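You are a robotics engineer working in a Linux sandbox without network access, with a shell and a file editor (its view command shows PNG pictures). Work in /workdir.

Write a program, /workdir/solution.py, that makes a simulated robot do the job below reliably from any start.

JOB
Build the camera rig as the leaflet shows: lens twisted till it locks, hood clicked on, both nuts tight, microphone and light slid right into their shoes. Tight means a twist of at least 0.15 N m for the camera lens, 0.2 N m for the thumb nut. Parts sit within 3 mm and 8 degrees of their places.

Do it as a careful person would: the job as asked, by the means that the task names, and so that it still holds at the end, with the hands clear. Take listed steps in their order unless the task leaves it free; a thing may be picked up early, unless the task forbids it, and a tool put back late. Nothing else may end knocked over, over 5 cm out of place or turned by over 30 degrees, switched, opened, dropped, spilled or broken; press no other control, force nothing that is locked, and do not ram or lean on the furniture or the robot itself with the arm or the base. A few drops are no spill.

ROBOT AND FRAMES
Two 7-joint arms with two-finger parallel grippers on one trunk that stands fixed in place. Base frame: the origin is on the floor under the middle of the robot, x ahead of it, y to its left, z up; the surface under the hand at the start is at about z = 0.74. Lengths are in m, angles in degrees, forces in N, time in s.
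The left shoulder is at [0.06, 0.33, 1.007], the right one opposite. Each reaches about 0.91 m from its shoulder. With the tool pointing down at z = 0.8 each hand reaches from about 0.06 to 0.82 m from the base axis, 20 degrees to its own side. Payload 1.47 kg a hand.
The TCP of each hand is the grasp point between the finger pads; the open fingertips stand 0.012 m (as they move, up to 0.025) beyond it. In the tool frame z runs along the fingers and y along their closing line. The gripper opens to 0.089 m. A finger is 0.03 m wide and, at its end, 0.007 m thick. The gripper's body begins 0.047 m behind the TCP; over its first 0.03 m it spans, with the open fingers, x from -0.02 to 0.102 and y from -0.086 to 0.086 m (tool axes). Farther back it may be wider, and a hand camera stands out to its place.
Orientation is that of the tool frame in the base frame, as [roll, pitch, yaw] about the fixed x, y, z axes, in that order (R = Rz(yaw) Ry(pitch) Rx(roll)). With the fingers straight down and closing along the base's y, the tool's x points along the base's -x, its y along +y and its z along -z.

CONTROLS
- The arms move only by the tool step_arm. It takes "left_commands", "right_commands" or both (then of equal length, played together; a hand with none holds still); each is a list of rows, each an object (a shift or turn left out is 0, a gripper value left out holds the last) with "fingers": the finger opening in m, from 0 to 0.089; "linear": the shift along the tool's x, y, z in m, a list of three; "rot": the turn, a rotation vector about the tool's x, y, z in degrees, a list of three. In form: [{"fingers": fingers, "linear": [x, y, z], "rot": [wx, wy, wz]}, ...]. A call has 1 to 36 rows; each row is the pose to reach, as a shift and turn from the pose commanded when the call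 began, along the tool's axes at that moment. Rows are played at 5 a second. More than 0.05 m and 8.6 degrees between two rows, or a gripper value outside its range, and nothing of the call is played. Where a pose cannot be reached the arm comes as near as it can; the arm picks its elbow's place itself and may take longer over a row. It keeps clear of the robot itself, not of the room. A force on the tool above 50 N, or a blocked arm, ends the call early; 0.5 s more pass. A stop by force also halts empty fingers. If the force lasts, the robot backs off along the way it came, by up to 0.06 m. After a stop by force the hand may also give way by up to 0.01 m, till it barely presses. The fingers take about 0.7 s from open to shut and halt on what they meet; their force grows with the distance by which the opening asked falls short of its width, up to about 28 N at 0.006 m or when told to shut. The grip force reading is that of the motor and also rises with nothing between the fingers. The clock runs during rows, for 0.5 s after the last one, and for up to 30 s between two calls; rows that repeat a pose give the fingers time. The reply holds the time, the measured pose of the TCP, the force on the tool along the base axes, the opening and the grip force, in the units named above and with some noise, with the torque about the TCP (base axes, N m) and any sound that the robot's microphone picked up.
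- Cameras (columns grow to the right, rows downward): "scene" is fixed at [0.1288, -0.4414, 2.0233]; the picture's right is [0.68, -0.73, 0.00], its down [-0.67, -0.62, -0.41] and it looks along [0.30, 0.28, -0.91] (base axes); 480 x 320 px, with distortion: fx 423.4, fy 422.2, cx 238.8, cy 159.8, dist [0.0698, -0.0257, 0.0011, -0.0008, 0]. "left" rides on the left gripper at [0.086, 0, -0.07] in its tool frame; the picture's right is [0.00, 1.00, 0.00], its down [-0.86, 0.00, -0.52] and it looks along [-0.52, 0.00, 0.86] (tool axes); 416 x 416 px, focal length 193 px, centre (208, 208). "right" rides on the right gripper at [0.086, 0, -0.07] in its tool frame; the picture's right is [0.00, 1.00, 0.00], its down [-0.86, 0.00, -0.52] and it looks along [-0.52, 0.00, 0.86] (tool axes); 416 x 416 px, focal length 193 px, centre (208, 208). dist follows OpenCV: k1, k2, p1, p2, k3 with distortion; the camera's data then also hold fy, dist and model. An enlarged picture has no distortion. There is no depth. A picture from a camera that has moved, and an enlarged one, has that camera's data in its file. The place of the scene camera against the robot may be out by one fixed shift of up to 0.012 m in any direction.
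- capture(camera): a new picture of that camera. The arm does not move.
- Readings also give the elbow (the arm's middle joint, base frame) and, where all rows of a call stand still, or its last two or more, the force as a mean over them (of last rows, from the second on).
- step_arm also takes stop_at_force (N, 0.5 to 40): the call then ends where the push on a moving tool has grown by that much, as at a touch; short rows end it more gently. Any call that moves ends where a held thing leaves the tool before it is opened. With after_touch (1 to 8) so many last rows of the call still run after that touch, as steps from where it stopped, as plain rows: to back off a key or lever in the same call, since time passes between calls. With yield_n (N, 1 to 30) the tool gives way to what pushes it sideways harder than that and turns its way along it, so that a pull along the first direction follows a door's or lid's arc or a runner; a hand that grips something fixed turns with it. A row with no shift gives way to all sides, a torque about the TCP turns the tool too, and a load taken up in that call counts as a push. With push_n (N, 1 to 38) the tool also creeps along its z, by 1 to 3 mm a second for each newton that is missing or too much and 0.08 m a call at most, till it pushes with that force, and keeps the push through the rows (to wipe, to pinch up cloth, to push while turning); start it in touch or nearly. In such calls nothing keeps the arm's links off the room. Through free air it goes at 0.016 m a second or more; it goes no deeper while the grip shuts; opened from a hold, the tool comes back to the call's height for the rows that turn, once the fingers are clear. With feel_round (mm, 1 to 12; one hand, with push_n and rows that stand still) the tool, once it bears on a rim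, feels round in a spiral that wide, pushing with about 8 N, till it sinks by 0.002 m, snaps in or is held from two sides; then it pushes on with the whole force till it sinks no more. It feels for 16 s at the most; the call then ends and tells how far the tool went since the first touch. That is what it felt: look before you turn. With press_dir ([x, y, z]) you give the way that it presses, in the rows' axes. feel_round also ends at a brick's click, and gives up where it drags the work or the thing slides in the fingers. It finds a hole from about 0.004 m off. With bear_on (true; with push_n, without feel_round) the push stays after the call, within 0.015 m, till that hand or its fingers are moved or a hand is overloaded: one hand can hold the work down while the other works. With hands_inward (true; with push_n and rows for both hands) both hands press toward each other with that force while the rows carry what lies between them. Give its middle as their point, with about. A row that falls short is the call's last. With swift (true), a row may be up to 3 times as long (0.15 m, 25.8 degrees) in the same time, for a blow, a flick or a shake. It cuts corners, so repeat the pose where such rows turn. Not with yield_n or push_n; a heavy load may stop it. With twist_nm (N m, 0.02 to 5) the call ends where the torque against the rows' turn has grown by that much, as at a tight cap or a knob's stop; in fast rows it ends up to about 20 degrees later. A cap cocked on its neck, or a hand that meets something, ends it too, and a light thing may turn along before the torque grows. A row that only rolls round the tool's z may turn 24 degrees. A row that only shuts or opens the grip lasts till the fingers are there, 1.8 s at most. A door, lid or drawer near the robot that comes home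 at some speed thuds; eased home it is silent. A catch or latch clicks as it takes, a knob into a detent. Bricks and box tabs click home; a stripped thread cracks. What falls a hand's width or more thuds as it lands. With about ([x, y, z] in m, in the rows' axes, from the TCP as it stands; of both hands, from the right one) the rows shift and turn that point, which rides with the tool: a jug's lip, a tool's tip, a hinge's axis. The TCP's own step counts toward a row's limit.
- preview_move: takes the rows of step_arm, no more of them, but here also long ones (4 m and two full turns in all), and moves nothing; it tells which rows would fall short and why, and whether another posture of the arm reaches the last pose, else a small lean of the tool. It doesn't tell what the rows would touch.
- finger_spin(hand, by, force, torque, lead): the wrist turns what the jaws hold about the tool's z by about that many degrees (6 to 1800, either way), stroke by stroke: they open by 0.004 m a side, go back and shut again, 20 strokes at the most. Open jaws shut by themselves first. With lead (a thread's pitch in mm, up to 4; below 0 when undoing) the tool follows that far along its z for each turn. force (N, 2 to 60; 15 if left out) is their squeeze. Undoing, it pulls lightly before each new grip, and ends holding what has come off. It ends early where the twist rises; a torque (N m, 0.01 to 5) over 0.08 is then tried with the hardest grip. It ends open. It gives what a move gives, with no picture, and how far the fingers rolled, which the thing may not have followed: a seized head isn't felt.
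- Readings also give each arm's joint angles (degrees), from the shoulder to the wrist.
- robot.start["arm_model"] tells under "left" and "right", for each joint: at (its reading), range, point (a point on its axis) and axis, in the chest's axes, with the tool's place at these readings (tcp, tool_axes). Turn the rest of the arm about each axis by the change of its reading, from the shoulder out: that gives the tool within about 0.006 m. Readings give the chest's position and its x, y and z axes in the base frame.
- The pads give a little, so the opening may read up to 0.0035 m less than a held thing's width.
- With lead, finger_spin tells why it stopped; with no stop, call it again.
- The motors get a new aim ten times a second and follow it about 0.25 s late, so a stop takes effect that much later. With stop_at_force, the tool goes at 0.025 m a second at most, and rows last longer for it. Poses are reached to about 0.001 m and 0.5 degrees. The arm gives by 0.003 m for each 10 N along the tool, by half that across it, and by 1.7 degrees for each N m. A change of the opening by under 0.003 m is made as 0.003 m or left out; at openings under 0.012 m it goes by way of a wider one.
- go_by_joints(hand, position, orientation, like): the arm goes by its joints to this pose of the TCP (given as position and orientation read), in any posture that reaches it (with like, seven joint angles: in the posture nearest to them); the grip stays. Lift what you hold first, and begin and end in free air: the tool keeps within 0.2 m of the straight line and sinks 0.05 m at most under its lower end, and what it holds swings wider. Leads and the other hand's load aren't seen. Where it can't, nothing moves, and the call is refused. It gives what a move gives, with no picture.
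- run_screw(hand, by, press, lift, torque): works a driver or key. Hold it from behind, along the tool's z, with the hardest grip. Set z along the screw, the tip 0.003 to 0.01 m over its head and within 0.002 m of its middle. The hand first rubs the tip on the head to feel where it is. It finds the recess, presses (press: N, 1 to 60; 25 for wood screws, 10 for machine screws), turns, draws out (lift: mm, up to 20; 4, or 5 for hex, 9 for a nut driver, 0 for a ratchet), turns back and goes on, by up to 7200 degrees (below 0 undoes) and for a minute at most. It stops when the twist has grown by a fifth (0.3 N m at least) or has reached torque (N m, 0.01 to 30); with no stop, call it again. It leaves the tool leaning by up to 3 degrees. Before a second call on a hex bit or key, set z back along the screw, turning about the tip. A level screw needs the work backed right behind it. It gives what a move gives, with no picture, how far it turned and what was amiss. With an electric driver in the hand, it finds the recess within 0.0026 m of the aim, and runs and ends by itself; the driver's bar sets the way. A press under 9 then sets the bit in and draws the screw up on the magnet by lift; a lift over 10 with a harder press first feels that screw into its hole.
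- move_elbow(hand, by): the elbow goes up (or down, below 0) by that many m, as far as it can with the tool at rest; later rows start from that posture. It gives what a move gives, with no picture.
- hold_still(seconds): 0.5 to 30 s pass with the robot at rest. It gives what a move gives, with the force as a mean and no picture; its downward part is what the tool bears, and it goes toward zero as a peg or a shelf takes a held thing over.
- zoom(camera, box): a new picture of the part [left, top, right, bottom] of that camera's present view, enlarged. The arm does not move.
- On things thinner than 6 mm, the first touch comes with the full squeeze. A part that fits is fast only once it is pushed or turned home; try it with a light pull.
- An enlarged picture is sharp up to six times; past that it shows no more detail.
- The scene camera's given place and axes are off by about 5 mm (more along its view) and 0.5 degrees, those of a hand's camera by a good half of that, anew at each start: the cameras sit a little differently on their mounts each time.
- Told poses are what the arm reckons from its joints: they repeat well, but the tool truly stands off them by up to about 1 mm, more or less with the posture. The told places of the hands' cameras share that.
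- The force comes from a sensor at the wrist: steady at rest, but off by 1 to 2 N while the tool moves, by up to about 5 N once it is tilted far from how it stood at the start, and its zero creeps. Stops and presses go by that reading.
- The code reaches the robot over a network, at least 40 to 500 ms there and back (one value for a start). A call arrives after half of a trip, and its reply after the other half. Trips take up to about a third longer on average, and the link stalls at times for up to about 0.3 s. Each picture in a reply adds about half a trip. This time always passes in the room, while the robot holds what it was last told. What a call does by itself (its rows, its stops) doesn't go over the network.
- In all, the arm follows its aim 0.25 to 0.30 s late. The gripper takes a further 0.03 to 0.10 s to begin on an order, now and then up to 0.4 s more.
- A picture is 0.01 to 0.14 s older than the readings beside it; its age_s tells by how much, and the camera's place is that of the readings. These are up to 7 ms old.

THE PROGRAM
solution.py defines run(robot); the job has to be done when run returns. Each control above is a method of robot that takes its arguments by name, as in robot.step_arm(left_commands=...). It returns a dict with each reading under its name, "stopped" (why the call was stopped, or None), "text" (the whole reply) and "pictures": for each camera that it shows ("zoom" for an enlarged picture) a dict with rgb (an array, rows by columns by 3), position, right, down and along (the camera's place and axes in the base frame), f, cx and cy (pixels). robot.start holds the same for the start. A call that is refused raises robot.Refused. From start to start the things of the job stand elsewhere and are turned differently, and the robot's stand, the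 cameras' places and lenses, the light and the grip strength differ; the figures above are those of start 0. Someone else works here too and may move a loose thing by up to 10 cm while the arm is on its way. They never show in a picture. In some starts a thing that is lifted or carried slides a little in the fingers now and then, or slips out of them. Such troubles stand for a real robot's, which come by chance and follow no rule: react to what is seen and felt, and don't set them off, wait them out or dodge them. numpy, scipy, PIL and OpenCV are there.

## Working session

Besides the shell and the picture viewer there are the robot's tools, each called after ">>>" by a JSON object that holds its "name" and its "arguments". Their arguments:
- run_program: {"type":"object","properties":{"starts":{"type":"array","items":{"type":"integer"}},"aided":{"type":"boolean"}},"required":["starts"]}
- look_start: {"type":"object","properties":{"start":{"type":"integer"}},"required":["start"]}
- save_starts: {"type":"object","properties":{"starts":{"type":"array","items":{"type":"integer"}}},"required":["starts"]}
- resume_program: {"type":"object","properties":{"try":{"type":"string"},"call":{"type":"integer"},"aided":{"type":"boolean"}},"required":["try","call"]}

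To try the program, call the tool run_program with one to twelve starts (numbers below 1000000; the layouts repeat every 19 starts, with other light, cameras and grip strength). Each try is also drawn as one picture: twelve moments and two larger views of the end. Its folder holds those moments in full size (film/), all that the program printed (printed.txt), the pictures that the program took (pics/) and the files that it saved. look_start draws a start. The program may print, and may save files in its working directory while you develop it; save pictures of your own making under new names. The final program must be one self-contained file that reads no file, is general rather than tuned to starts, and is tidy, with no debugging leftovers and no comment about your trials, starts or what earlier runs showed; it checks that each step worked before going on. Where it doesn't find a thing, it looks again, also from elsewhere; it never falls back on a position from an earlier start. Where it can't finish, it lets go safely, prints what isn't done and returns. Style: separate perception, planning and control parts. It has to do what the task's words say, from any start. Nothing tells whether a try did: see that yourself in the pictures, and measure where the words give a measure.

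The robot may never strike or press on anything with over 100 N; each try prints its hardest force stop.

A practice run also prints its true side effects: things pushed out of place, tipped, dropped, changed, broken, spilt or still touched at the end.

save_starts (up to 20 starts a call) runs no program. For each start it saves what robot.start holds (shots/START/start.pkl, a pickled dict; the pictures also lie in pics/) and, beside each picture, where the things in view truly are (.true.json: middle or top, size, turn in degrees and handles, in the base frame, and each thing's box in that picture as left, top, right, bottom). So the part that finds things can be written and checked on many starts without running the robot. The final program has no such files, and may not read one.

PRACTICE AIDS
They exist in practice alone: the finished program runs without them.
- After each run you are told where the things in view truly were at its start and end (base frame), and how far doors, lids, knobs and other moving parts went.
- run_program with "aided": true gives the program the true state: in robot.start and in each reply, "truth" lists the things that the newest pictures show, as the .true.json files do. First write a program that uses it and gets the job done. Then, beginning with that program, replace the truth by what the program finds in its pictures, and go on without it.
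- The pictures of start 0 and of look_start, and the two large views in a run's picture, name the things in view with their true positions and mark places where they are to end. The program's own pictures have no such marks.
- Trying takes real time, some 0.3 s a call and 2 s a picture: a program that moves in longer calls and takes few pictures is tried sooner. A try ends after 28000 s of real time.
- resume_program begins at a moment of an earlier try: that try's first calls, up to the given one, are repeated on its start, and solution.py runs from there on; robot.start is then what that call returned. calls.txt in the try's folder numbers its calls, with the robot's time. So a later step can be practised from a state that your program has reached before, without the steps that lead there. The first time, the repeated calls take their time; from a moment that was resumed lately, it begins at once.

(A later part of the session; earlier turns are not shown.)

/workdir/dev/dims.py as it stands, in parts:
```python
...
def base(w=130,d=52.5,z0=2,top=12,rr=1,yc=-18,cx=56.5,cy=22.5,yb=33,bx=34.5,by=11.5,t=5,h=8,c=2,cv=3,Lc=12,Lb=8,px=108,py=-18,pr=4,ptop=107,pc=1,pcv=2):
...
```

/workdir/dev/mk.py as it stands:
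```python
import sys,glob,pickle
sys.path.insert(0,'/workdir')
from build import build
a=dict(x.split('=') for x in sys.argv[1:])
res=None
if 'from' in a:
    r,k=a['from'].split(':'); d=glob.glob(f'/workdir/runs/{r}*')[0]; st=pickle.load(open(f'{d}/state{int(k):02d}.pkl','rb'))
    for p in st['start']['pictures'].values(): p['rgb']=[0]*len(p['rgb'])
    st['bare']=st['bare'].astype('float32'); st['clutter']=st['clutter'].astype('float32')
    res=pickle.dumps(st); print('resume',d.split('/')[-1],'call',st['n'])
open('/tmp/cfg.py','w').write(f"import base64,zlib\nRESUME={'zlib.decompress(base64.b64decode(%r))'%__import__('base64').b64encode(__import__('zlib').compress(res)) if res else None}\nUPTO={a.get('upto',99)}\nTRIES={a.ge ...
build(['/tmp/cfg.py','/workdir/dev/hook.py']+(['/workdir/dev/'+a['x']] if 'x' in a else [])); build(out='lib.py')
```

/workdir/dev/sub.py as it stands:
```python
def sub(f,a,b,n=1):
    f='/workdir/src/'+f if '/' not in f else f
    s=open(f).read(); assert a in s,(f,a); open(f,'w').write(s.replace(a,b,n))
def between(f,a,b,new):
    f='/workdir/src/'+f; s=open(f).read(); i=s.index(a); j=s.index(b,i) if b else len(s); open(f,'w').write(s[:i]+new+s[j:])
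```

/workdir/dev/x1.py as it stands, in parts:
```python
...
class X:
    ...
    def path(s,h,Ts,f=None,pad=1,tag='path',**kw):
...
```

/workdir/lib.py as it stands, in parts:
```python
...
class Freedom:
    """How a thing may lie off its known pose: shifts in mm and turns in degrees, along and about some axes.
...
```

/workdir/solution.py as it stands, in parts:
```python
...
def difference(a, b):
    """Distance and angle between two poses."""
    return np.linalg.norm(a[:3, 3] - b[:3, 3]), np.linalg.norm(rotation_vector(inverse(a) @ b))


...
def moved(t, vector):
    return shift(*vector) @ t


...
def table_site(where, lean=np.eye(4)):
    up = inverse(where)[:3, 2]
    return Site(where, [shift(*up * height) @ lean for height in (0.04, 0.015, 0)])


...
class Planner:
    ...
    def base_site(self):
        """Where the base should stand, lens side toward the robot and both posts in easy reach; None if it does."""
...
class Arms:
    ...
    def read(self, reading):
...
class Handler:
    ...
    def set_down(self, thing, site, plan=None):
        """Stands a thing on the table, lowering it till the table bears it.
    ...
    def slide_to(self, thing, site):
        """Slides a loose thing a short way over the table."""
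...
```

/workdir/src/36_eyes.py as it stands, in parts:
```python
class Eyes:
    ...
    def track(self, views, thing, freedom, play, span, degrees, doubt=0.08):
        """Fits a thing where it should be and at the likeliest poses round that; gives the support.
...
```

```bash
cd /workdir && python3 - <<'E'
import sys; sys.path.insert(0,'dev')
from sub import *
between('36_eyes.py','''        return any(self.track(views, thing, freedom, play, span, degrees, doubt) > self.SEEN + more''','''    def locate_rig''','''        found = self.track(views, thing, Freedom.held, 0.7, 14, 30, doubt)
        if found < 0.62:
            found = self.track(views, thing, Freedom.held, 0.7, 40, 24, max(0.2, 0.65 - found))
        return found > self.SEEN or self.track(views, thing, Freedom.askew, 3.0, 6, 8, doubt) > self.SEEN + 0.1

''')
E
cat src/45_plan.py
```

```text
# ======================================================================================
# Planning: clearances, grasps and ways
# ======================================================================================

GATE_Z = 1.0
WIDEST = 0.088
DOWN = pose(np.diag([-1.0, 1.0, -1.0]))


@functools.cache
def gripper_arrays(gap):
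    spans = np.array([box[:3] for box in gripper_boxes(gap)]) * MM
    return spans.mean(2), np.ptp(spans, axis=2) / 2, np.array([box[3] for box in gripper_boxes(gap)]) * MM


def clearance(tool, gap, points, table=True):
    """How far the gripper keeps from the points and the table beyond its margins, up to 0.02."""
    middle, half, margin = gripper_arrays(round(gap, 3))
    p = (points - tool[:3, 3]) @ tool[:3, :3]
    p[:, 1] = np.abs(p[:, 1])
    p = p[(np.abs(p[:, 0] - 0.025) < 0.11) & (p[:, 1] < 0.12) & (np.abs(p[:, 2] + 0.135) < 0.185)]
    least = 0.02
    if len(p):
        least = (np.linalg.norm(np.maximum(np.abs(p[:, None] - middle) - half, 0), axis=2) - margin).min()
    if table:
        up = tool[2, :3] * (1, -np.sign(tool[2, 1]), 1)
        least = min(least, (tool[2, 3] + middle @ up - half @ np.abs(up) - 1.5 * margin - TABLE_Z).min())
    return min(least, 0.02)


def gripper_cloud(tool, gap):
    """Points along the edges and over the faces of a gripper, with its margins."""
    middle, half, margin = gripper_arrays(round(gap, 3))
    points = []
    for m, h in zip(middle, half + margin[:, None]):
        grid = np.stack(np.meshgrid(*[np.linspace(-1, 1, int(a / 0.007) + 2) for a in h]), -1).reshape(-1, 3)
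        points.append(m + h * grid[np.abs(grid).max(1) == 1])
    points = np.vstack(points)
    return apply(tool, np.vstack([points, points * (1, -1, 1)]))


def in_between(poses, stride=0.02, sweep=20):
    """The poses with more between them."""
    result = [poses[0]]
    for a, b in zip(poses, poses[1:]):
        n = int(max(np.array(difference(a, b)) / (stride, sweep))) + 1
        result += [blend(a, b, (k + 1) / n) for k in range(n)]
    return result


class Grasp:
    """A way to hold a thing: the tool's pose in the thing's frame, the width between the pads, a cost."""

    def __init__(self, tool, width, cost=0.0):
        self.tool, self.width, self.cost = tool, width, cost

    def opening(self, room):
        return min(self.width + room, WIDEST)


@functools.cache
def grasps_of(kind, pinches=None):
    """The grasps that the pinches allow without the gripper touching the thing elsewhere."""
    found = []
    for pinch in pinches or kind.pinches:
        first = -EY if pinch.axis[2] else -EZ
        for angle, flip, lean, (rank, depth) in itertools.product(
                [a for a in pinch.angles if a >= 0 or not kind.round], SIDES, pinch.leans, enumerate(pinch.depths)):
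            tool = (shift(*pinch.middle) @ turn(EX, lean) @ frame(flip * pinch.axis, turn(pinch.axis, angle)[:3, :3] @ first)
                    @ shift(z=depth - finger_tip(pinch.width)))
            if clearance(tool, min(pinch.width + 0.008, WIDEST), kind.cloud, False) > 0:
                found.append(Grasp(tool, pinch.width, pinch.cost + 0.5 * rank + abs(lean) / 8))
    return found


class Reach:
    """A checked way for a hand: poses from a gate in free air inward, and the posture at the gate."""

    def __init__(self, hand, poses, joints, gap):
        self.hand, self.poses, self.joints, self.gap = hand, poses, joints, gap
        self.grasp, self.twin = None, np.eye(4)


class Site:
    """Where a thing is to go.

    way lists its poses there, from outside in, as moves in its seat's frame. slants is the span of angles
    that the tool may make with the seat's z.
    """

    def __init__(self, seat, way, exact=False, slants=(0, 180)):
        self.seat, self.way, self.exact, self.slants = seat, way, exact, slants

    def tools(self, grasp, twin):
        return [self.seat @ move @ twin @ grasp.tool for move in self.way]


def table_site(where, lean=np.eye(4)):
    up = inverse(where)[:3, 2]
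    return Site(where, [shift(*up * height) @ lean for height in (0.04, 0.015, 0)])


def rig_site(thing):
    """A part's place on the rig, with the way in."""
    def along(axis, *distances):
        return [shift(*axis * d * MM) for d in distances]

    shoe = [shift(0, -0.0235, 0.03), shift(0, -0.0235, 0.005), shift(0, -0.0235, 0), np.eye(4)]
    ways = {"battery": along(EZ, 45, 13, 0), "camera": along(EY, 45, 13, 0),
            "lens": along(EZ, 28, 9, 0) + [turn(EZ, -40)], "hood": along(EZ, 28, 10, 0),
            "grip": along(EZ, 125, 99, 0), "bar": along(EZ, 50, 25, 0), "nut": along(EZ, 50, 36, 0),
            "microphone": shoe, "light": shoe, "filter": [shift(0, -0.003, 0.07), shift(0, -0.003, 0.047), np.eye(4)]}
    kind = thing.name.split()[-1]
    return Site(thing.goal(), ways[kind], True, {"nut": (0, 8), "hood": (20, 52)}.get(kind, (0, 180)))


class Planner:
    """Finds grasps, ways and viewpoints that the arms can reach and that keep clear of all that is known."""

    PICK_ROOMS, RELEASE_ROOM = (0.018, 0.01), 0.009

    def __init__(self, world, start):
        self.world = world
        self.kin = {hand: Kinematics(start, hand.name) for hand in world.hands}
        self.homes, self.shunned, self.reserved = {}, [], np.zeros((0, 3))
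        for hand in world.hands:
            home = shift(0.33, 0.42 * hand.side, 1.1) @ turn(EZ, 180) @ DOWN
            self.homes[hand] = Reach(hand, [home], self.kin[hand].best(home)[0], WIDEST)

    def obstacles(self, without=None):
        standing = [t for t in self.world.known() if t is not without and not isinstance(t.carrier, Hand)]
        return np.vstack([self.world.clutter] + [t.cloud() for t in standing])

    def links(self, hand, joints):
        """Points along the middle of an arm, from the shoulder to the wrist."""
        tool, places = self.kin[hand].forward(joints)
        places = np.vstack([places, apply(tool, (0, 0, -0.22))])
        return np.vstack([np.linspace(a, b, 6) for a, b in zip(places, places[1:])])

    def apart(self, hand, joints, gap, other_joints, other_gap):
        """Whether the two arms keep clear of each other in these postures."""
        tools = self.kin[hand].forward(joints)[0], self.kin[hand.other].forward(other_joints)[0]
        links = self.links(hand, joints), self.links(hand.other, other_joints)
        if cKDTree(links[0]).query(links[1])[0].min() < 0.15:
            return False
        if np.linalg.norm(tools[0][:3, 3] - tools[1][:3, 3]) > 0.5:
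            return True
        clouds = gripper_cloud(tools[0], gap), gripper_cloud(tools[1], other_gap)
        return (clearance(tools[0], gap, clouds[1], False) > 0
                and min(cKDTree(links[k]).query(clouds[1 - k][::4])[0].min() for k in (0, 1)) > 0.075)

    def ease(self, hand, tool):
        return self.kin[hand].best(tool)[1]

    def postures(self, hand, poses, last=None):
        """Postures along poses that end in the easiest one; None where the arm can't follow."""
        chain = [self.kin[hand].best(poses[-1], last, 3)[0]]
        for tool in in_between(poses, 0.05)[-2::-1]:
            if chain[0] is None:
                break
            joints = self.kin[hand].best(tool, chain[0], 40)[0]
            chain.insert(0, joints if joints is not None and Kinematics.leap(joints, chain[0]) < 45 else None)
        return None if chain[0] is None else chain

    def gate(self, hand, tool):
        """A pose in free air over a pose, drawn toward the shoulder where that is far."""
        inward = unit((self.kin[hand].shoulder - tool[:3, 3]) * (1, 1, 0))
        gates = [moved(tool, pull * inward + max(GATE_Z - tool[2, 3], 0) * EZ) for pull in np.arange(0, 0.2, 0.04)]
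        return min(enumerate(gates), key=lambda g: self.ease(hand, g[1]) + 0.7 * g[0])[1]

    def reach(self, hand, poses, gap, points):
        """Checks a way inward from the gate over its first pose."""
        poses = [self.gate(hand, poses[0])] + list(poses)
        if any(clearance(tool, gap, points) < 0 for tool in in_between(poses)):
            return None
        chain = self.postures(hand, poses)
        return chain and Reach(hand, poses, chain[0], gap)

    def swing_is_free(self, hand, start, end):
        """Whether an arm, with its load, can go between two postures by its joints."""
        points, load = self.obstacles(), self.world.load(hand)
        tree = cKDTree(points)
        for joints in np.linspace(start, end, int(np.abs(end - start).max() / 10) + 3)[1:-1]:
            tool = self.kin[hand].forward(joints)[0]
            if (clearance(tool, hand.gap, points) < 0.012 or tree.query(self.links(hand, joints))[0].min() < 0.09
                    or not self.apart(hand, joints, hand.gap, hand.other.joints, hand.other.gap)
                    or load and tree.query(apply(tool @ load.local, load.kind.cloud[::7]))[0].min() < 0.025):
                return False
        return True

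    def routes(self, reach):
        """Free ways by the joints to a reach's gate, the shortest first, each as a list of (pose, posture)."""
        hand, kin = reach.hand, self.kin[reach.hand]
        home, middle = self.homes[hand], (hand.joints + reach.joints) / 2
        halfway = kin.forward(middle)[0]
        stops = [(moved(halfway, (0.45 - halfway[0, 3], 0, 1.1 - halfway[2, 3])), middle), (home.poses[0], middle),
                 (moved(home.poses[0], (0.1, -0.2 * hand.side, 0.05)), middle)]
        escapes = [(moved(hand.pose, (dx, dy * hand.side, dz)), hand.joints)
                   for dy, dz, dx in itertools.product((0.15, 0), (0, 0.14), (0, -0.08, 0.1))]
        for stages in [[]] + [[stop] for stop in stops + escapes] + [[e, (home.poses[0], home.joints)] for e in escapes]:
            route = [(tool, kin.best(tool, near, 3)[0]) for tool, near in stages] + [(reach.poses[0], reach.joints)]
            postures = [hand.joints] + [joints for _, joints in route]
            if all(b is not None and self.swing_is_free(hand, a, b) for a, b in zip(postures, postures[1:])):
                yield route

    def load_room(self, thing, where, tree):
        """How far a thing at a pose keeps from the table and from the points of a tree."""
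        cloud = apply(where, thing.kind.cloud[::4])
        return min(tree.query(cloud, distance_upper_bound=0.05)[0].min(), cloud[:, 2].min() - TABLE_Z + 0.005)

    def low_ways(self, hand, target):
        """Straight ways that take a laden hand to a pose just over the things, turning it one way or the other."""
        load, points, start = self.world.load(hand), self.obstacles(), hand.aim
        tree = cKDTree(points)

        def is_free(tool):
            from_ends = min(np.linalg.norm((tool - end)[:2, 3]) for end in (start, target))
            return (self.load_room(load, tool @ load.local, tree) > min(0.006 + 0.6 * from_ends, 0.025)
                    and clearance(tool, hand.gap, points) > min(0.4 * from_ends - 0.001, 0.012))

        for detour in (0, 180) if difference(start, target)[1] > 100 else (0,):
            for lifts in sorted(itertools.product(np.arange(0, 0.15, 0.02), repeat=2), key=sum):
                a, b = raised(start, lifts[0]), raised(target, lifts[1])
                middle = blend(a, b, 0.5)
                way = [a, turn_about(middle[:3, 3], EZ, detour) @ middle, b, target]
                if all(map(is_free, in_between(way, 0.012, 6)[1:])):
                    yield way
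                    break

    # ---- taking and placing

    def rate(self, hand, tools, gap, points):
        """The cost of standing at some poses: awkward postures, little room, a tilted tool, failures there."""
        if max(tool[2, 2] for tool in tools) > -0.05:
            return np.inf
        room = 0.02
        for tool in tools:
            room = min(room, clearance(tool, gap, points))
            if room < 0:
                return np.inf
        failures = sum(h is hand and np.all(np.less(difference(bad, tool), (0.02, 20)))
                       for h, bad in self.shunned for tool in (tools[0], tools[-1]))
        return (max(self.ease(hand, tool) for tool in tools) + max(1 - room / 0.006, 0)
                + 1.5 * (1 + tools[-1][2, 2]) + failures)

    def pick_costs(self, thing, where, hand, grasp, points):
        """The ways to take a thing with a grasp, as (cost, tool pose, opening), the best first."""
        options = []
        for tool in np.array(thing.kind.alike(where)) @ grasp.tool:
            for rank, room in enumerate(self.PICK_ROOMS):
                cost = self.rate(hand, [tool], grasp.opening(room), points) + rank
                if cost < np.inf:
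                    options.append((cost + grasp.cost, tool, grasp.opening(room)))
                    break
        return sorted(options, key=lambda o: o[0])

    def pick_reach(self, hand, grasp, options, points, onward):
        """A way to one of the picks; those are liked from which the hand turns little to its onward pose."""
        for _, tool, gap in sorted(options, key=lambda o: o[0] + difference(o[1], onward)[1] / 90)[:4]:
            reach = self.reach(hand, [tool @ shift(z=-0.085), tool], gap, points)
            if reach and self.reach(hand, [raised(tool, 0.09), raised(tool, 0.002)], grasp.opening(0.003), points):
                reach.grasp = grasp
                return reach
        return None

    def still_fits(self, reach, tool):
        """Whether a planned pick can be shifted to the pose that a closer look calls for."""
        distance, angle = difference(reach.poses[-1], tool)
        return (distance < 0.02 and angle < 20 and self.ease(reach.hand, tool) < np.inf
                and min(clearance(tool @ shift(z=-back), reach.gap, self.obstacles()) for back in (0, 0.02)) > -0.002)

    def place_costs(self, thing, site, hand, grasp, points):
        """The ways to bring a thing to a site with a grasp, as (cost, twin), the best first."""
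        options = []
        for twin in thing.kind.twins:
            tools = site.tools(grasp, twin)
            if site.slants[0] <= angle_between(tools[-1][:3, 2], -site.seat[:3, 2]) <= site.slants[1]:
                options.append((self.rate(hand, tools[:0:-1], grasp.opening(self.RELEASE_ROOM), points), twin))
        return sorted((o for o in options if o[0] < np.inf), key=lambda o: o[0])

    def place_reach(self, site, hand, grasp, options, points, coming=None):
        """A way to one of the placings; those are liked to which the hand turns little from a pose it comes from."""
        gap = grasp.opening(self.RELEASE_ROOM)
        if coming is not None:
            options = sorted(options, key=lambda o: o[0] + difference(site.tools(grasp, o[1])[0], coming)[1] / 90)
        for _, twin in options[:4]:
            tools = site.tools(grasp, twin)
            reach = self.reach(hand, tools, gap, points)
            if reach and self.reach(hand, [tools[-1] @ shift(z=-0.06), tools[-1]], gap, points):
                reach.grasp, reach.twin = grasp, twin
                return reach
< truncated lines 294-321 >
...ith their grasps, to a place in the air where one takes a thing from the other."""
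        left, right = (grasps[hand].tool for hand in self.world.hands)
        centring = inverse(frame(right[:3, 2] - left[:3, 2], left[:3, 2] + right[:3, 2], (left + right)[:3, 3] / 2))
        tree, options = cKDTree(points), []
        for lean, swing, x, z in itertools.product((0, 25, 50, -25), (0, 25, -25), (0.42, 0.48), (0.84, 0.88, 0.94, 1.03)):
            where = shift(x, 0, z) @ turn(EZ, swing) @ turn(EY, -lean) @ frame(EY, -EZ) @ centring
            if self.load_room(thing, where, tree) > 0.03 and all(
                    clearance(where @ g.tool, g.opening(0.014), points) > 0.015 for g in grasps.values()):
                options.append((sum(self.ease(hand, where @ g.tool) for hand, g in grasps.items()) + 15 * z, where))
        for _, where in sorted(options, key=lambda o: o[0])[:5]:
            reaches = [self.reach(hand, [where @ g.tool @ shift(z=-0.12), where @ g.tool], g.opening(0.014), points)
                       for hand, g in grasps.items()]
            if all(reaches):
                a, b = reaches
                a.grasp, b.grasp = grasps.values()
                if self.apart(a.hand, self.postures(a.hand, a.poses)[-1], a.gap, self.postures(b.hand, b.poses)[-1], b.gap):
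                    return reaches
        return None

    def relayed(self, thing, holds, site):
        """A pick, a meeting of the hands and a placing by the second hand."""
        points = self.obstacles(thing)
        near = points[np.linalg.norm(points - site.seat[:3, 3], axis=1) < 0.4]
        places = [(hand, grasp, self.place_costs(thing, site, hand, grasp, near))
                  for hand in self.world.hands for grasp in grasps_of(thing.kind)]
        pairs = [(first[0] + second[2][0][0] + second[1].cost, first, second) for first in holds[:30] for second in places
                 if second[2] and second[0] is not first[1]
                 and 70 < angle_between(first[2].tool[:3, 2], second[1].tool[:3, 2]) < 150]
        barred = set()
        for _, (_, giver, given, picks), (taker, taken, options) in sorted(pairs, key=lambda p: p[0])[:300]:
            if barred & {(giver, given), (taken, taker)}:
                continue
            clouds = [gripper_cloud(given.tool @ shift(z=-back), given.opening(0.014)) for back in (0, 0.02)]
            if min(clearance(taken.tool @ shift(z=-back), taken.opening(0.014), np.vstack(clouds), False)
                   for back in (0, 0.02)) < 0.002:
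                continue
            place = self.place_reach(site, taker, taken, options, points)
            meeting = place and self.meeting(thing, {giver: given, taker: taken}, points)
            pick = meeting and picks and self.pick_reach(giver, given, picks, points, meeting[0].poses[-1])
            if pick or meeting and not picks:
                return pick, meeting, place
            if meeting or not place:
                barred.add((giver, given) if meeting else (taken, taker))
        return None

    def transfer(self, thing, site, where=None):
        """How to bring a thing to a site: a pick, a meeting and a placing; the first two may be None."""
        holds = self.holds(thing, where)
        return self.direct(thing, holds, site) or self.relayed(thing, holds, site)

    def regrasp(self, thing):
        """A way to take a part that has entered its host, with a grasp that can finish the joint."""
        points = self.obstacles(thing)
        options = [(cost + grasp.cost, hand, grasp, twin) for hand in self.world.hands for grasp in grasps_of(thing.kind)
                   for cost, twin in self.place_costs(thing, rig_site(thing), hand, grasp, points)]
        for _, hand, grasp, twin in sorted(options, key=lambda o: o[0])[:20]:
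            tool = thing.pose @ twin @ grasp.tool
            reach = self.reach(hand, [tool @ shift(z=-0.085), tool], grasp.opening(self.RELEASE_ROOM), points)
            if reach:
                reach.grasp, reach.twin = grasp, twin
                return reach
        return None

    # ---- making room

    def blockers(self, thing, site):
        """The loose parts that keep a thing from being brought to a site; the way that they bar is reserved."""
        others = [t for t in self.world.loose() if t.host and t is not thing and not t.kind.holder]
        for other in others:
            other.found = False
        pick, meeting, place = self.transfer(thing, site) or (None, None, None)
        for other in others:
            other.found = True
        tools = [(tool, reach.gap) for reach in (pick, *(meeting or ()), place) if reach for tool in in_between(reach.poses)]
        self.reserved = np.vstack([self.reserved] + [gripper_cloud(*tool)[::9] for tool in tools])
        return [other for other in others if any(clearance(*tool, other.cloud(), False) < 0.002 for tool in tools)]

    def base_site(self):
        """Where the base should stand, lens side toward the robot and both posts in easy reach; None if it does."""
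        base, nuts = self.world.base, [self.world.things[side + " nut"] for side in ("left", "right")]
        facing = base.pose if base.pose[0, 1] > 0 else base.pose @ turn(EZ, 180)
        taken = cKDTree(self.obstacles(base))
        for step in sorted(itertools.product(np.arange(0, -0.09, -0.01), np.arange(-8, 9) * 0.01), key=np.linalg.norm):
            where = moved(facing, (*step, 0))
            if (not any(step) or self.load_room(base, where, taken) > 0.005) and all(
                    any(self.ease(hand, raised(where @ nut.seat @ twin @ DOWN, 0.11)) < 0.5
                        for hand in self.world.hands for twin in nut.kind.twins) for nut in nuts):
                facing = where
                break
        return None if np.allclose(facing, base.pose) else table_site(facing)

    def front_zone(self, length=0.135):
        """Points in front of the base where the lens and the hood need room."""
        grid = np.mgrid[-0.045:0.046:0.01, -length:-0.05:0.01].reshape(2, -1).T
        return apply(self.world.base.pose, np.column_stack([grid, 0 * grid[:, 0]]))

    def in_the_way(self):
        """The loose parts that stand where the lens and the hood need room."""
        zone = cKDTree(self.front_zone()[:, :2])
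        return [thing for thing in self.world.loose()
                if thing.name not in ("base", "lens") and zone.query(thing.cloud()[:, :2])[0].min() < 0.006]

    def hemmed_in(self):
        """The loose parts that could not be taken to their places once the parts before them are on the rig."""
        parts = {thing: thing.local for thing in self.world.loose() if thing.host}
        hemmed = []
        for thing in parts:
            if not (thing.kind.holder or self.transfer(thing, rig_site(thing)) or self.stopover(thing, rig_site(thing))):
                hemmed.append(thing)
            thing.put(thing.goal(), thing.host)
        for thing, where in parts.items():
            thing.put(where)
        return hemmed

    def spots(self, thing):
        """Free places on the table to stand a thing, the handiest first; failing those, where it was taken."""
        base, bare = self.world.base, self.world.bare
        reserved = self.reserved[self.reserved[:, 2] < TABLE_Z + np.ptp(thing.kind.cloud[:, 2]) + 0.01]
        taken = cKDTree(np.vstack([self.obstacles(thing), self.front_zone(), reserved])[:, :2])
        radius = np.linalg.norm((thing.kind.cloud - thing.kind.middle)[:, :2], axis=1).max()
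        places = bare[::11]
        places = places[places[:, 0] < base.pose[0, 3] + 0.05]
        room = np.minimum(taken.query(places)[0] - radius, 0.05)
        rim = radius * np.array([(np.cos(a), np.sin(a)) for a in np.linspace(0, 2 * np.pi, 8, endpoint=False)])
        good = (room > 0.012) & (cKDTree(bare).query(places[:, None] + rim)[0].max(1) < 0.003)
        if thing.carrier is None and thing.pose[2, 2] > 0.9:
            good &= np.linalg.norm(places - thing.middle()[:2], axis=1) > 0.04
        costs = np.linalg.norm(places - (0.45, base.pose[1, 3] / 2), axis=1) - 6 * room
        if not self.world.things["hood"].done:
            costs += 0.3 * (cKDTree(self.front_zone(0.3)[:, :2]).query(places)[0] < radius + 0.02)
        chosen = []
        for place in places[good][np.argsort(costs[good])]:
            if all(np.linalg.norm(place - c) > 0.05 for c in chosen):
                chosen.append(place)
        return chosen[:8] if chosen or not thing.carrier else [thing.last_seen[:2]]

    def stopover(self, thing, onward=None):
        """A site on the table for a thing and the plan to get it there; from there it can go onward."""
        holds, kind, spots = self.holds(thing), thing.kind, self.spots(thing)
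        for (way, count), (rest, lean) in itertools.product(((self.direct, 32), (self.relayed, 8)), kind.stands(thing.pose)):
            yaws = [0] if kind.round and abs((rest @ lean)[2, 2]) > 0.99 else [-90, 90, 0, 180]
            sites = [table_site(flat_pose(*spot, yaw) @ shift(*-apply(rest, kind.middle)[:2]) @ rest, lean)
                     for spot in spots for yaw in yaws]
            plans = ((site, plan) for site in sites[:count] if (plan := way(thing, holds, site)))
            for site, plan in itertools.islice(plans, 12):
                if not onward or self.transfer(thing, onward, site.seat):
                    return site, plan
        return None

    # ---- looking and steadying

    def stations(self, hand, near=None):
        """Viewpoints over a hand's half of the table, or round a point."""
        if near is None:
            rows = ((0.42, 22), (0.57, 22), (0.72, 26))
            places = [(x, y, tilt) for k, y in enumerate((0.17, -0.02) if hand.side > 0 else (-0.40, -0.21))
                      for x, tilt in rows[::1 - 2 * k]]
        else:
            places = [(min(near[0] + dx, 0.74), near[1] + dy, 26) for dx, dy in
                      ((-0.13, 0.11), (0.05, 0.11), (-0.04, 0), (0.05, -0.11), (-0.13, -0.11))
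                      if self.world.load(hand.other) or (near[1] + dy > -0.05) == (hand.side > 0)]
        for x, y, tilt in places:
            tool = turn(EY, -tilt) @ turn(EZ, 180) @ DOWN
            tool = moved(tool, (max(x, 0.36), y, 1.1) - apply(tool, hand.mount[:3, 3]))
            joints = self.kin[hand].best(tool, hand.joints, 0.3)[0]
            if joints is not None:
                yield Reach(hand, [tool], joints, WIDEST)

    def calibration_tour(self, hand):
        """Viewpoints over the base with the hand turned and tilted in different ways."""
        point = apply(self.world.base.pose, (0, 0, 0.02))
        outward = unit((point - self.kin[hand].shoulder) * (1, 1, 0))
        heading = np.degrees(np.arctan2(outward[1], outward[0]))
        for yaw, tilt in ((180, 42), (100, 25), (20, 15), (-20, 0), (-100, 25)):
            for more in (0, 10, 20):
                tool = turn(np.cross(outward, EZ), tilt + more) @ turn(EZ, heading + yaw * hand.side) @ DOWN
                camera = tool @ hand.mount
                distance = (GATE_Z - 0.005 + camera[2, 3] - point[2]) / -camera[2, 2]
                tool = moved(tool, point - apply(camera @ turn(EX, 10), (0, 0, distance)))
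                tool = raised(tool, GATE_Z - tool[2, 3])
                joints = self.kin[hand].best(tool, hand.joints, 0.3)[0]
                if joints is not None and tool[0, 3] < point[0] + 0.1:
                    yield Reach(hand, [tool], joints, WIDEST)
                    break

    def insight(self, thing, tool, eye):
        """How much a view from an eye tells of a held thing's sliding and swinging, as a matrix."""
        at = tool @ thing.local
        points, across = thing.shape.outline(apply(inverse(at), eye))
        points, across = apply(thing.local, points), across @ thing.local[:3, :3].T
        covers = [(t.shape, t.pose) for t in self.world.known() if t.fitted]
        for shape, where in covers + [(gripper_shape(round(thing.carrier.gap, 3)), tool)]:
            shown = ~shape.hides(apply(inverse(where) @ tool, points), apply(inverse(where), eye), MM)
            points, across = points[shown], across[shown]
        slopes = np.column_stack([across[:, ::2], np.cross(points, across)[:, 1] / 0.03])
        return slopes.T @ slopes

    def keeps_apart(self, reach, busy):
        """Whether a reach keeps clear of the other arm, where that is and at its busy poses."""
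        hand, other = reach.hand, reach.hand.other
        working = [self.kin[other].best(tool, other.joints, 40)[0] for tool in busy]
        return all(self.apart(hand, joints, reach.gap, others, other.gap) for joints in self.postures(hand, reach.poses)[::-2]
                   for others in [other.joints] + working if others is not None)

    def lookout(self, hand, thing, busy):
        """A viewpoint that adds most to what the other hand's camera sees of its load, at its first busy pose."""
        target, points, options = apply(busy[0] @ thing.local, thing.kind.middle), self.obstacles(), []
        own = self.insight(thing, busy[0], (busy[0] @ hand.other.mount)[:3, 3]) + np.eye(3)
        for heading, dip in itertools.product(range(0, 360, 30), (25, 45)):
            way = (turn(EZ, heading) @ turn(EY, dip))[:3, 0]
            if way[0] > -0.5 and way[1] * hand.side < 0.5:
                gain = np.log(np.linalg.det(own + self.insight(thing, busy[0], target - 0.3 * way)))
                for roll, distance in itertools.product(range(0, 360, 45), (0.27, 0.35)):
                    camera = frame(-EZ, way, target - distance * way) @ turn(EZ, roll) @ turn(EX, -20)
                    tool = camera @ inverse(hand.mount)
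                    if tool[2, 2] < -0.2:
                        options.append((0.6 * self.ease(hand, tool) - gain + 5 * distance, tool))
        for cost, tool in sorted(options, key=lambda o: o[0])[:40]:
            reach = cost < np.inf and clearance(tool, WIDEST, points) > 0.019 and self.reach(hand, [tool], WIDEST, points)
            if reach and self.keeps_apart(reach, busy) and next(self.routes(reach), None):
                return reach
        return None

    def steadying(self, hand, thing, pinches, busy):
        """A grasp that holds a fitted thing still and keeps clear of the other hand at its busy poses."""
        points, other = self.obstacles(), hand.other
        points = np.vstack([points] + [gripper_cloud(tool, other.gap + self.RELEASE_ROOM) for tool in busy])
        options = [(self.rate(hand, [thing.pose @ g.tool], g.opening(0.012), points) + g.cost, g)
                   for g in grasps_of(thing.kind, pinches)]
        for cost, grasp in sorted(options, key=lambda o: o[0])[:20]:
            tool, gap = thing.pose @ grasp.tool, grasp.opening(0.012)
            reach = cost < np.inf and self.reach(hand, [tool @ shift(z=-0.085), tool], gap, points)
            if reach and self.keeps_apart(reach, busy):
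                reach.grasp = grasp
                return reach
        return None
```

```bash
cd /workdir && python3 - <<'E'
import sys; sys.path.insert(0,'dev')
from sub import *
between('80_job.py','''        turning = difference(base.pose, self.base_site.seat)[1] > 20''','''        self.base_site = None

    def make_way''','''        distance, angle = difference(base.pose, self.base_site.seat)
        if distance > 0.008 and not base.carrier:
            self.slide_to(base, table_site(moved(base.pose, (self.base_site.seat - base.pose)[:3, 3])))
        if angle > 20 or base.carrier:
            self.set_down(base, self.base_site)
''')
E
sed -n '/def place_base/,/def make_way/p' src/80_job.py; python3 dev/mk.py && python3 -c "import ast;ast.parse(open('solution.py').read())" && cd dev && timeout 200 python3 rf.py 044_start49 30
```

```text
    def place_base(self, base):
        """Brings the base to where the arms can build on it; it is lifted only to be turned."""
        distance, angle = difference(base.pose, self.base_site.seat)
        if distance > 0.008 and not base.carrier:
            self.slide_to(base, table_site(moved(base.pose, (self.base_site.seat - base.pose)[:3, 3])))
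        if angle > 20 or base.carrier:
            self.set_down(base, self.base_site)
        self.base_site = None

    def make_way(self, _):
044_start49 304_locate_held right grip sup[0.56, 0.95] moved 37.6/17.6 err[ 0.5 -0.2 -0.3] 2.1s
044_start49 304_locate_rig base sup[0.75] moved 0.7/0.2 err[ 1.  -0.6  1.2] 4.5s
044_start49 306_locate_held right grip sup[0.44, 0.94] moved 37.4/17.7 err[ 0.9  0.6 -0.1] 1.1s
044_start49 307_locate_held right grip sup[0.43, 0.93] moved 37.5/17.7 err[ 0.8  0.6 -0.2] 1.1s
```

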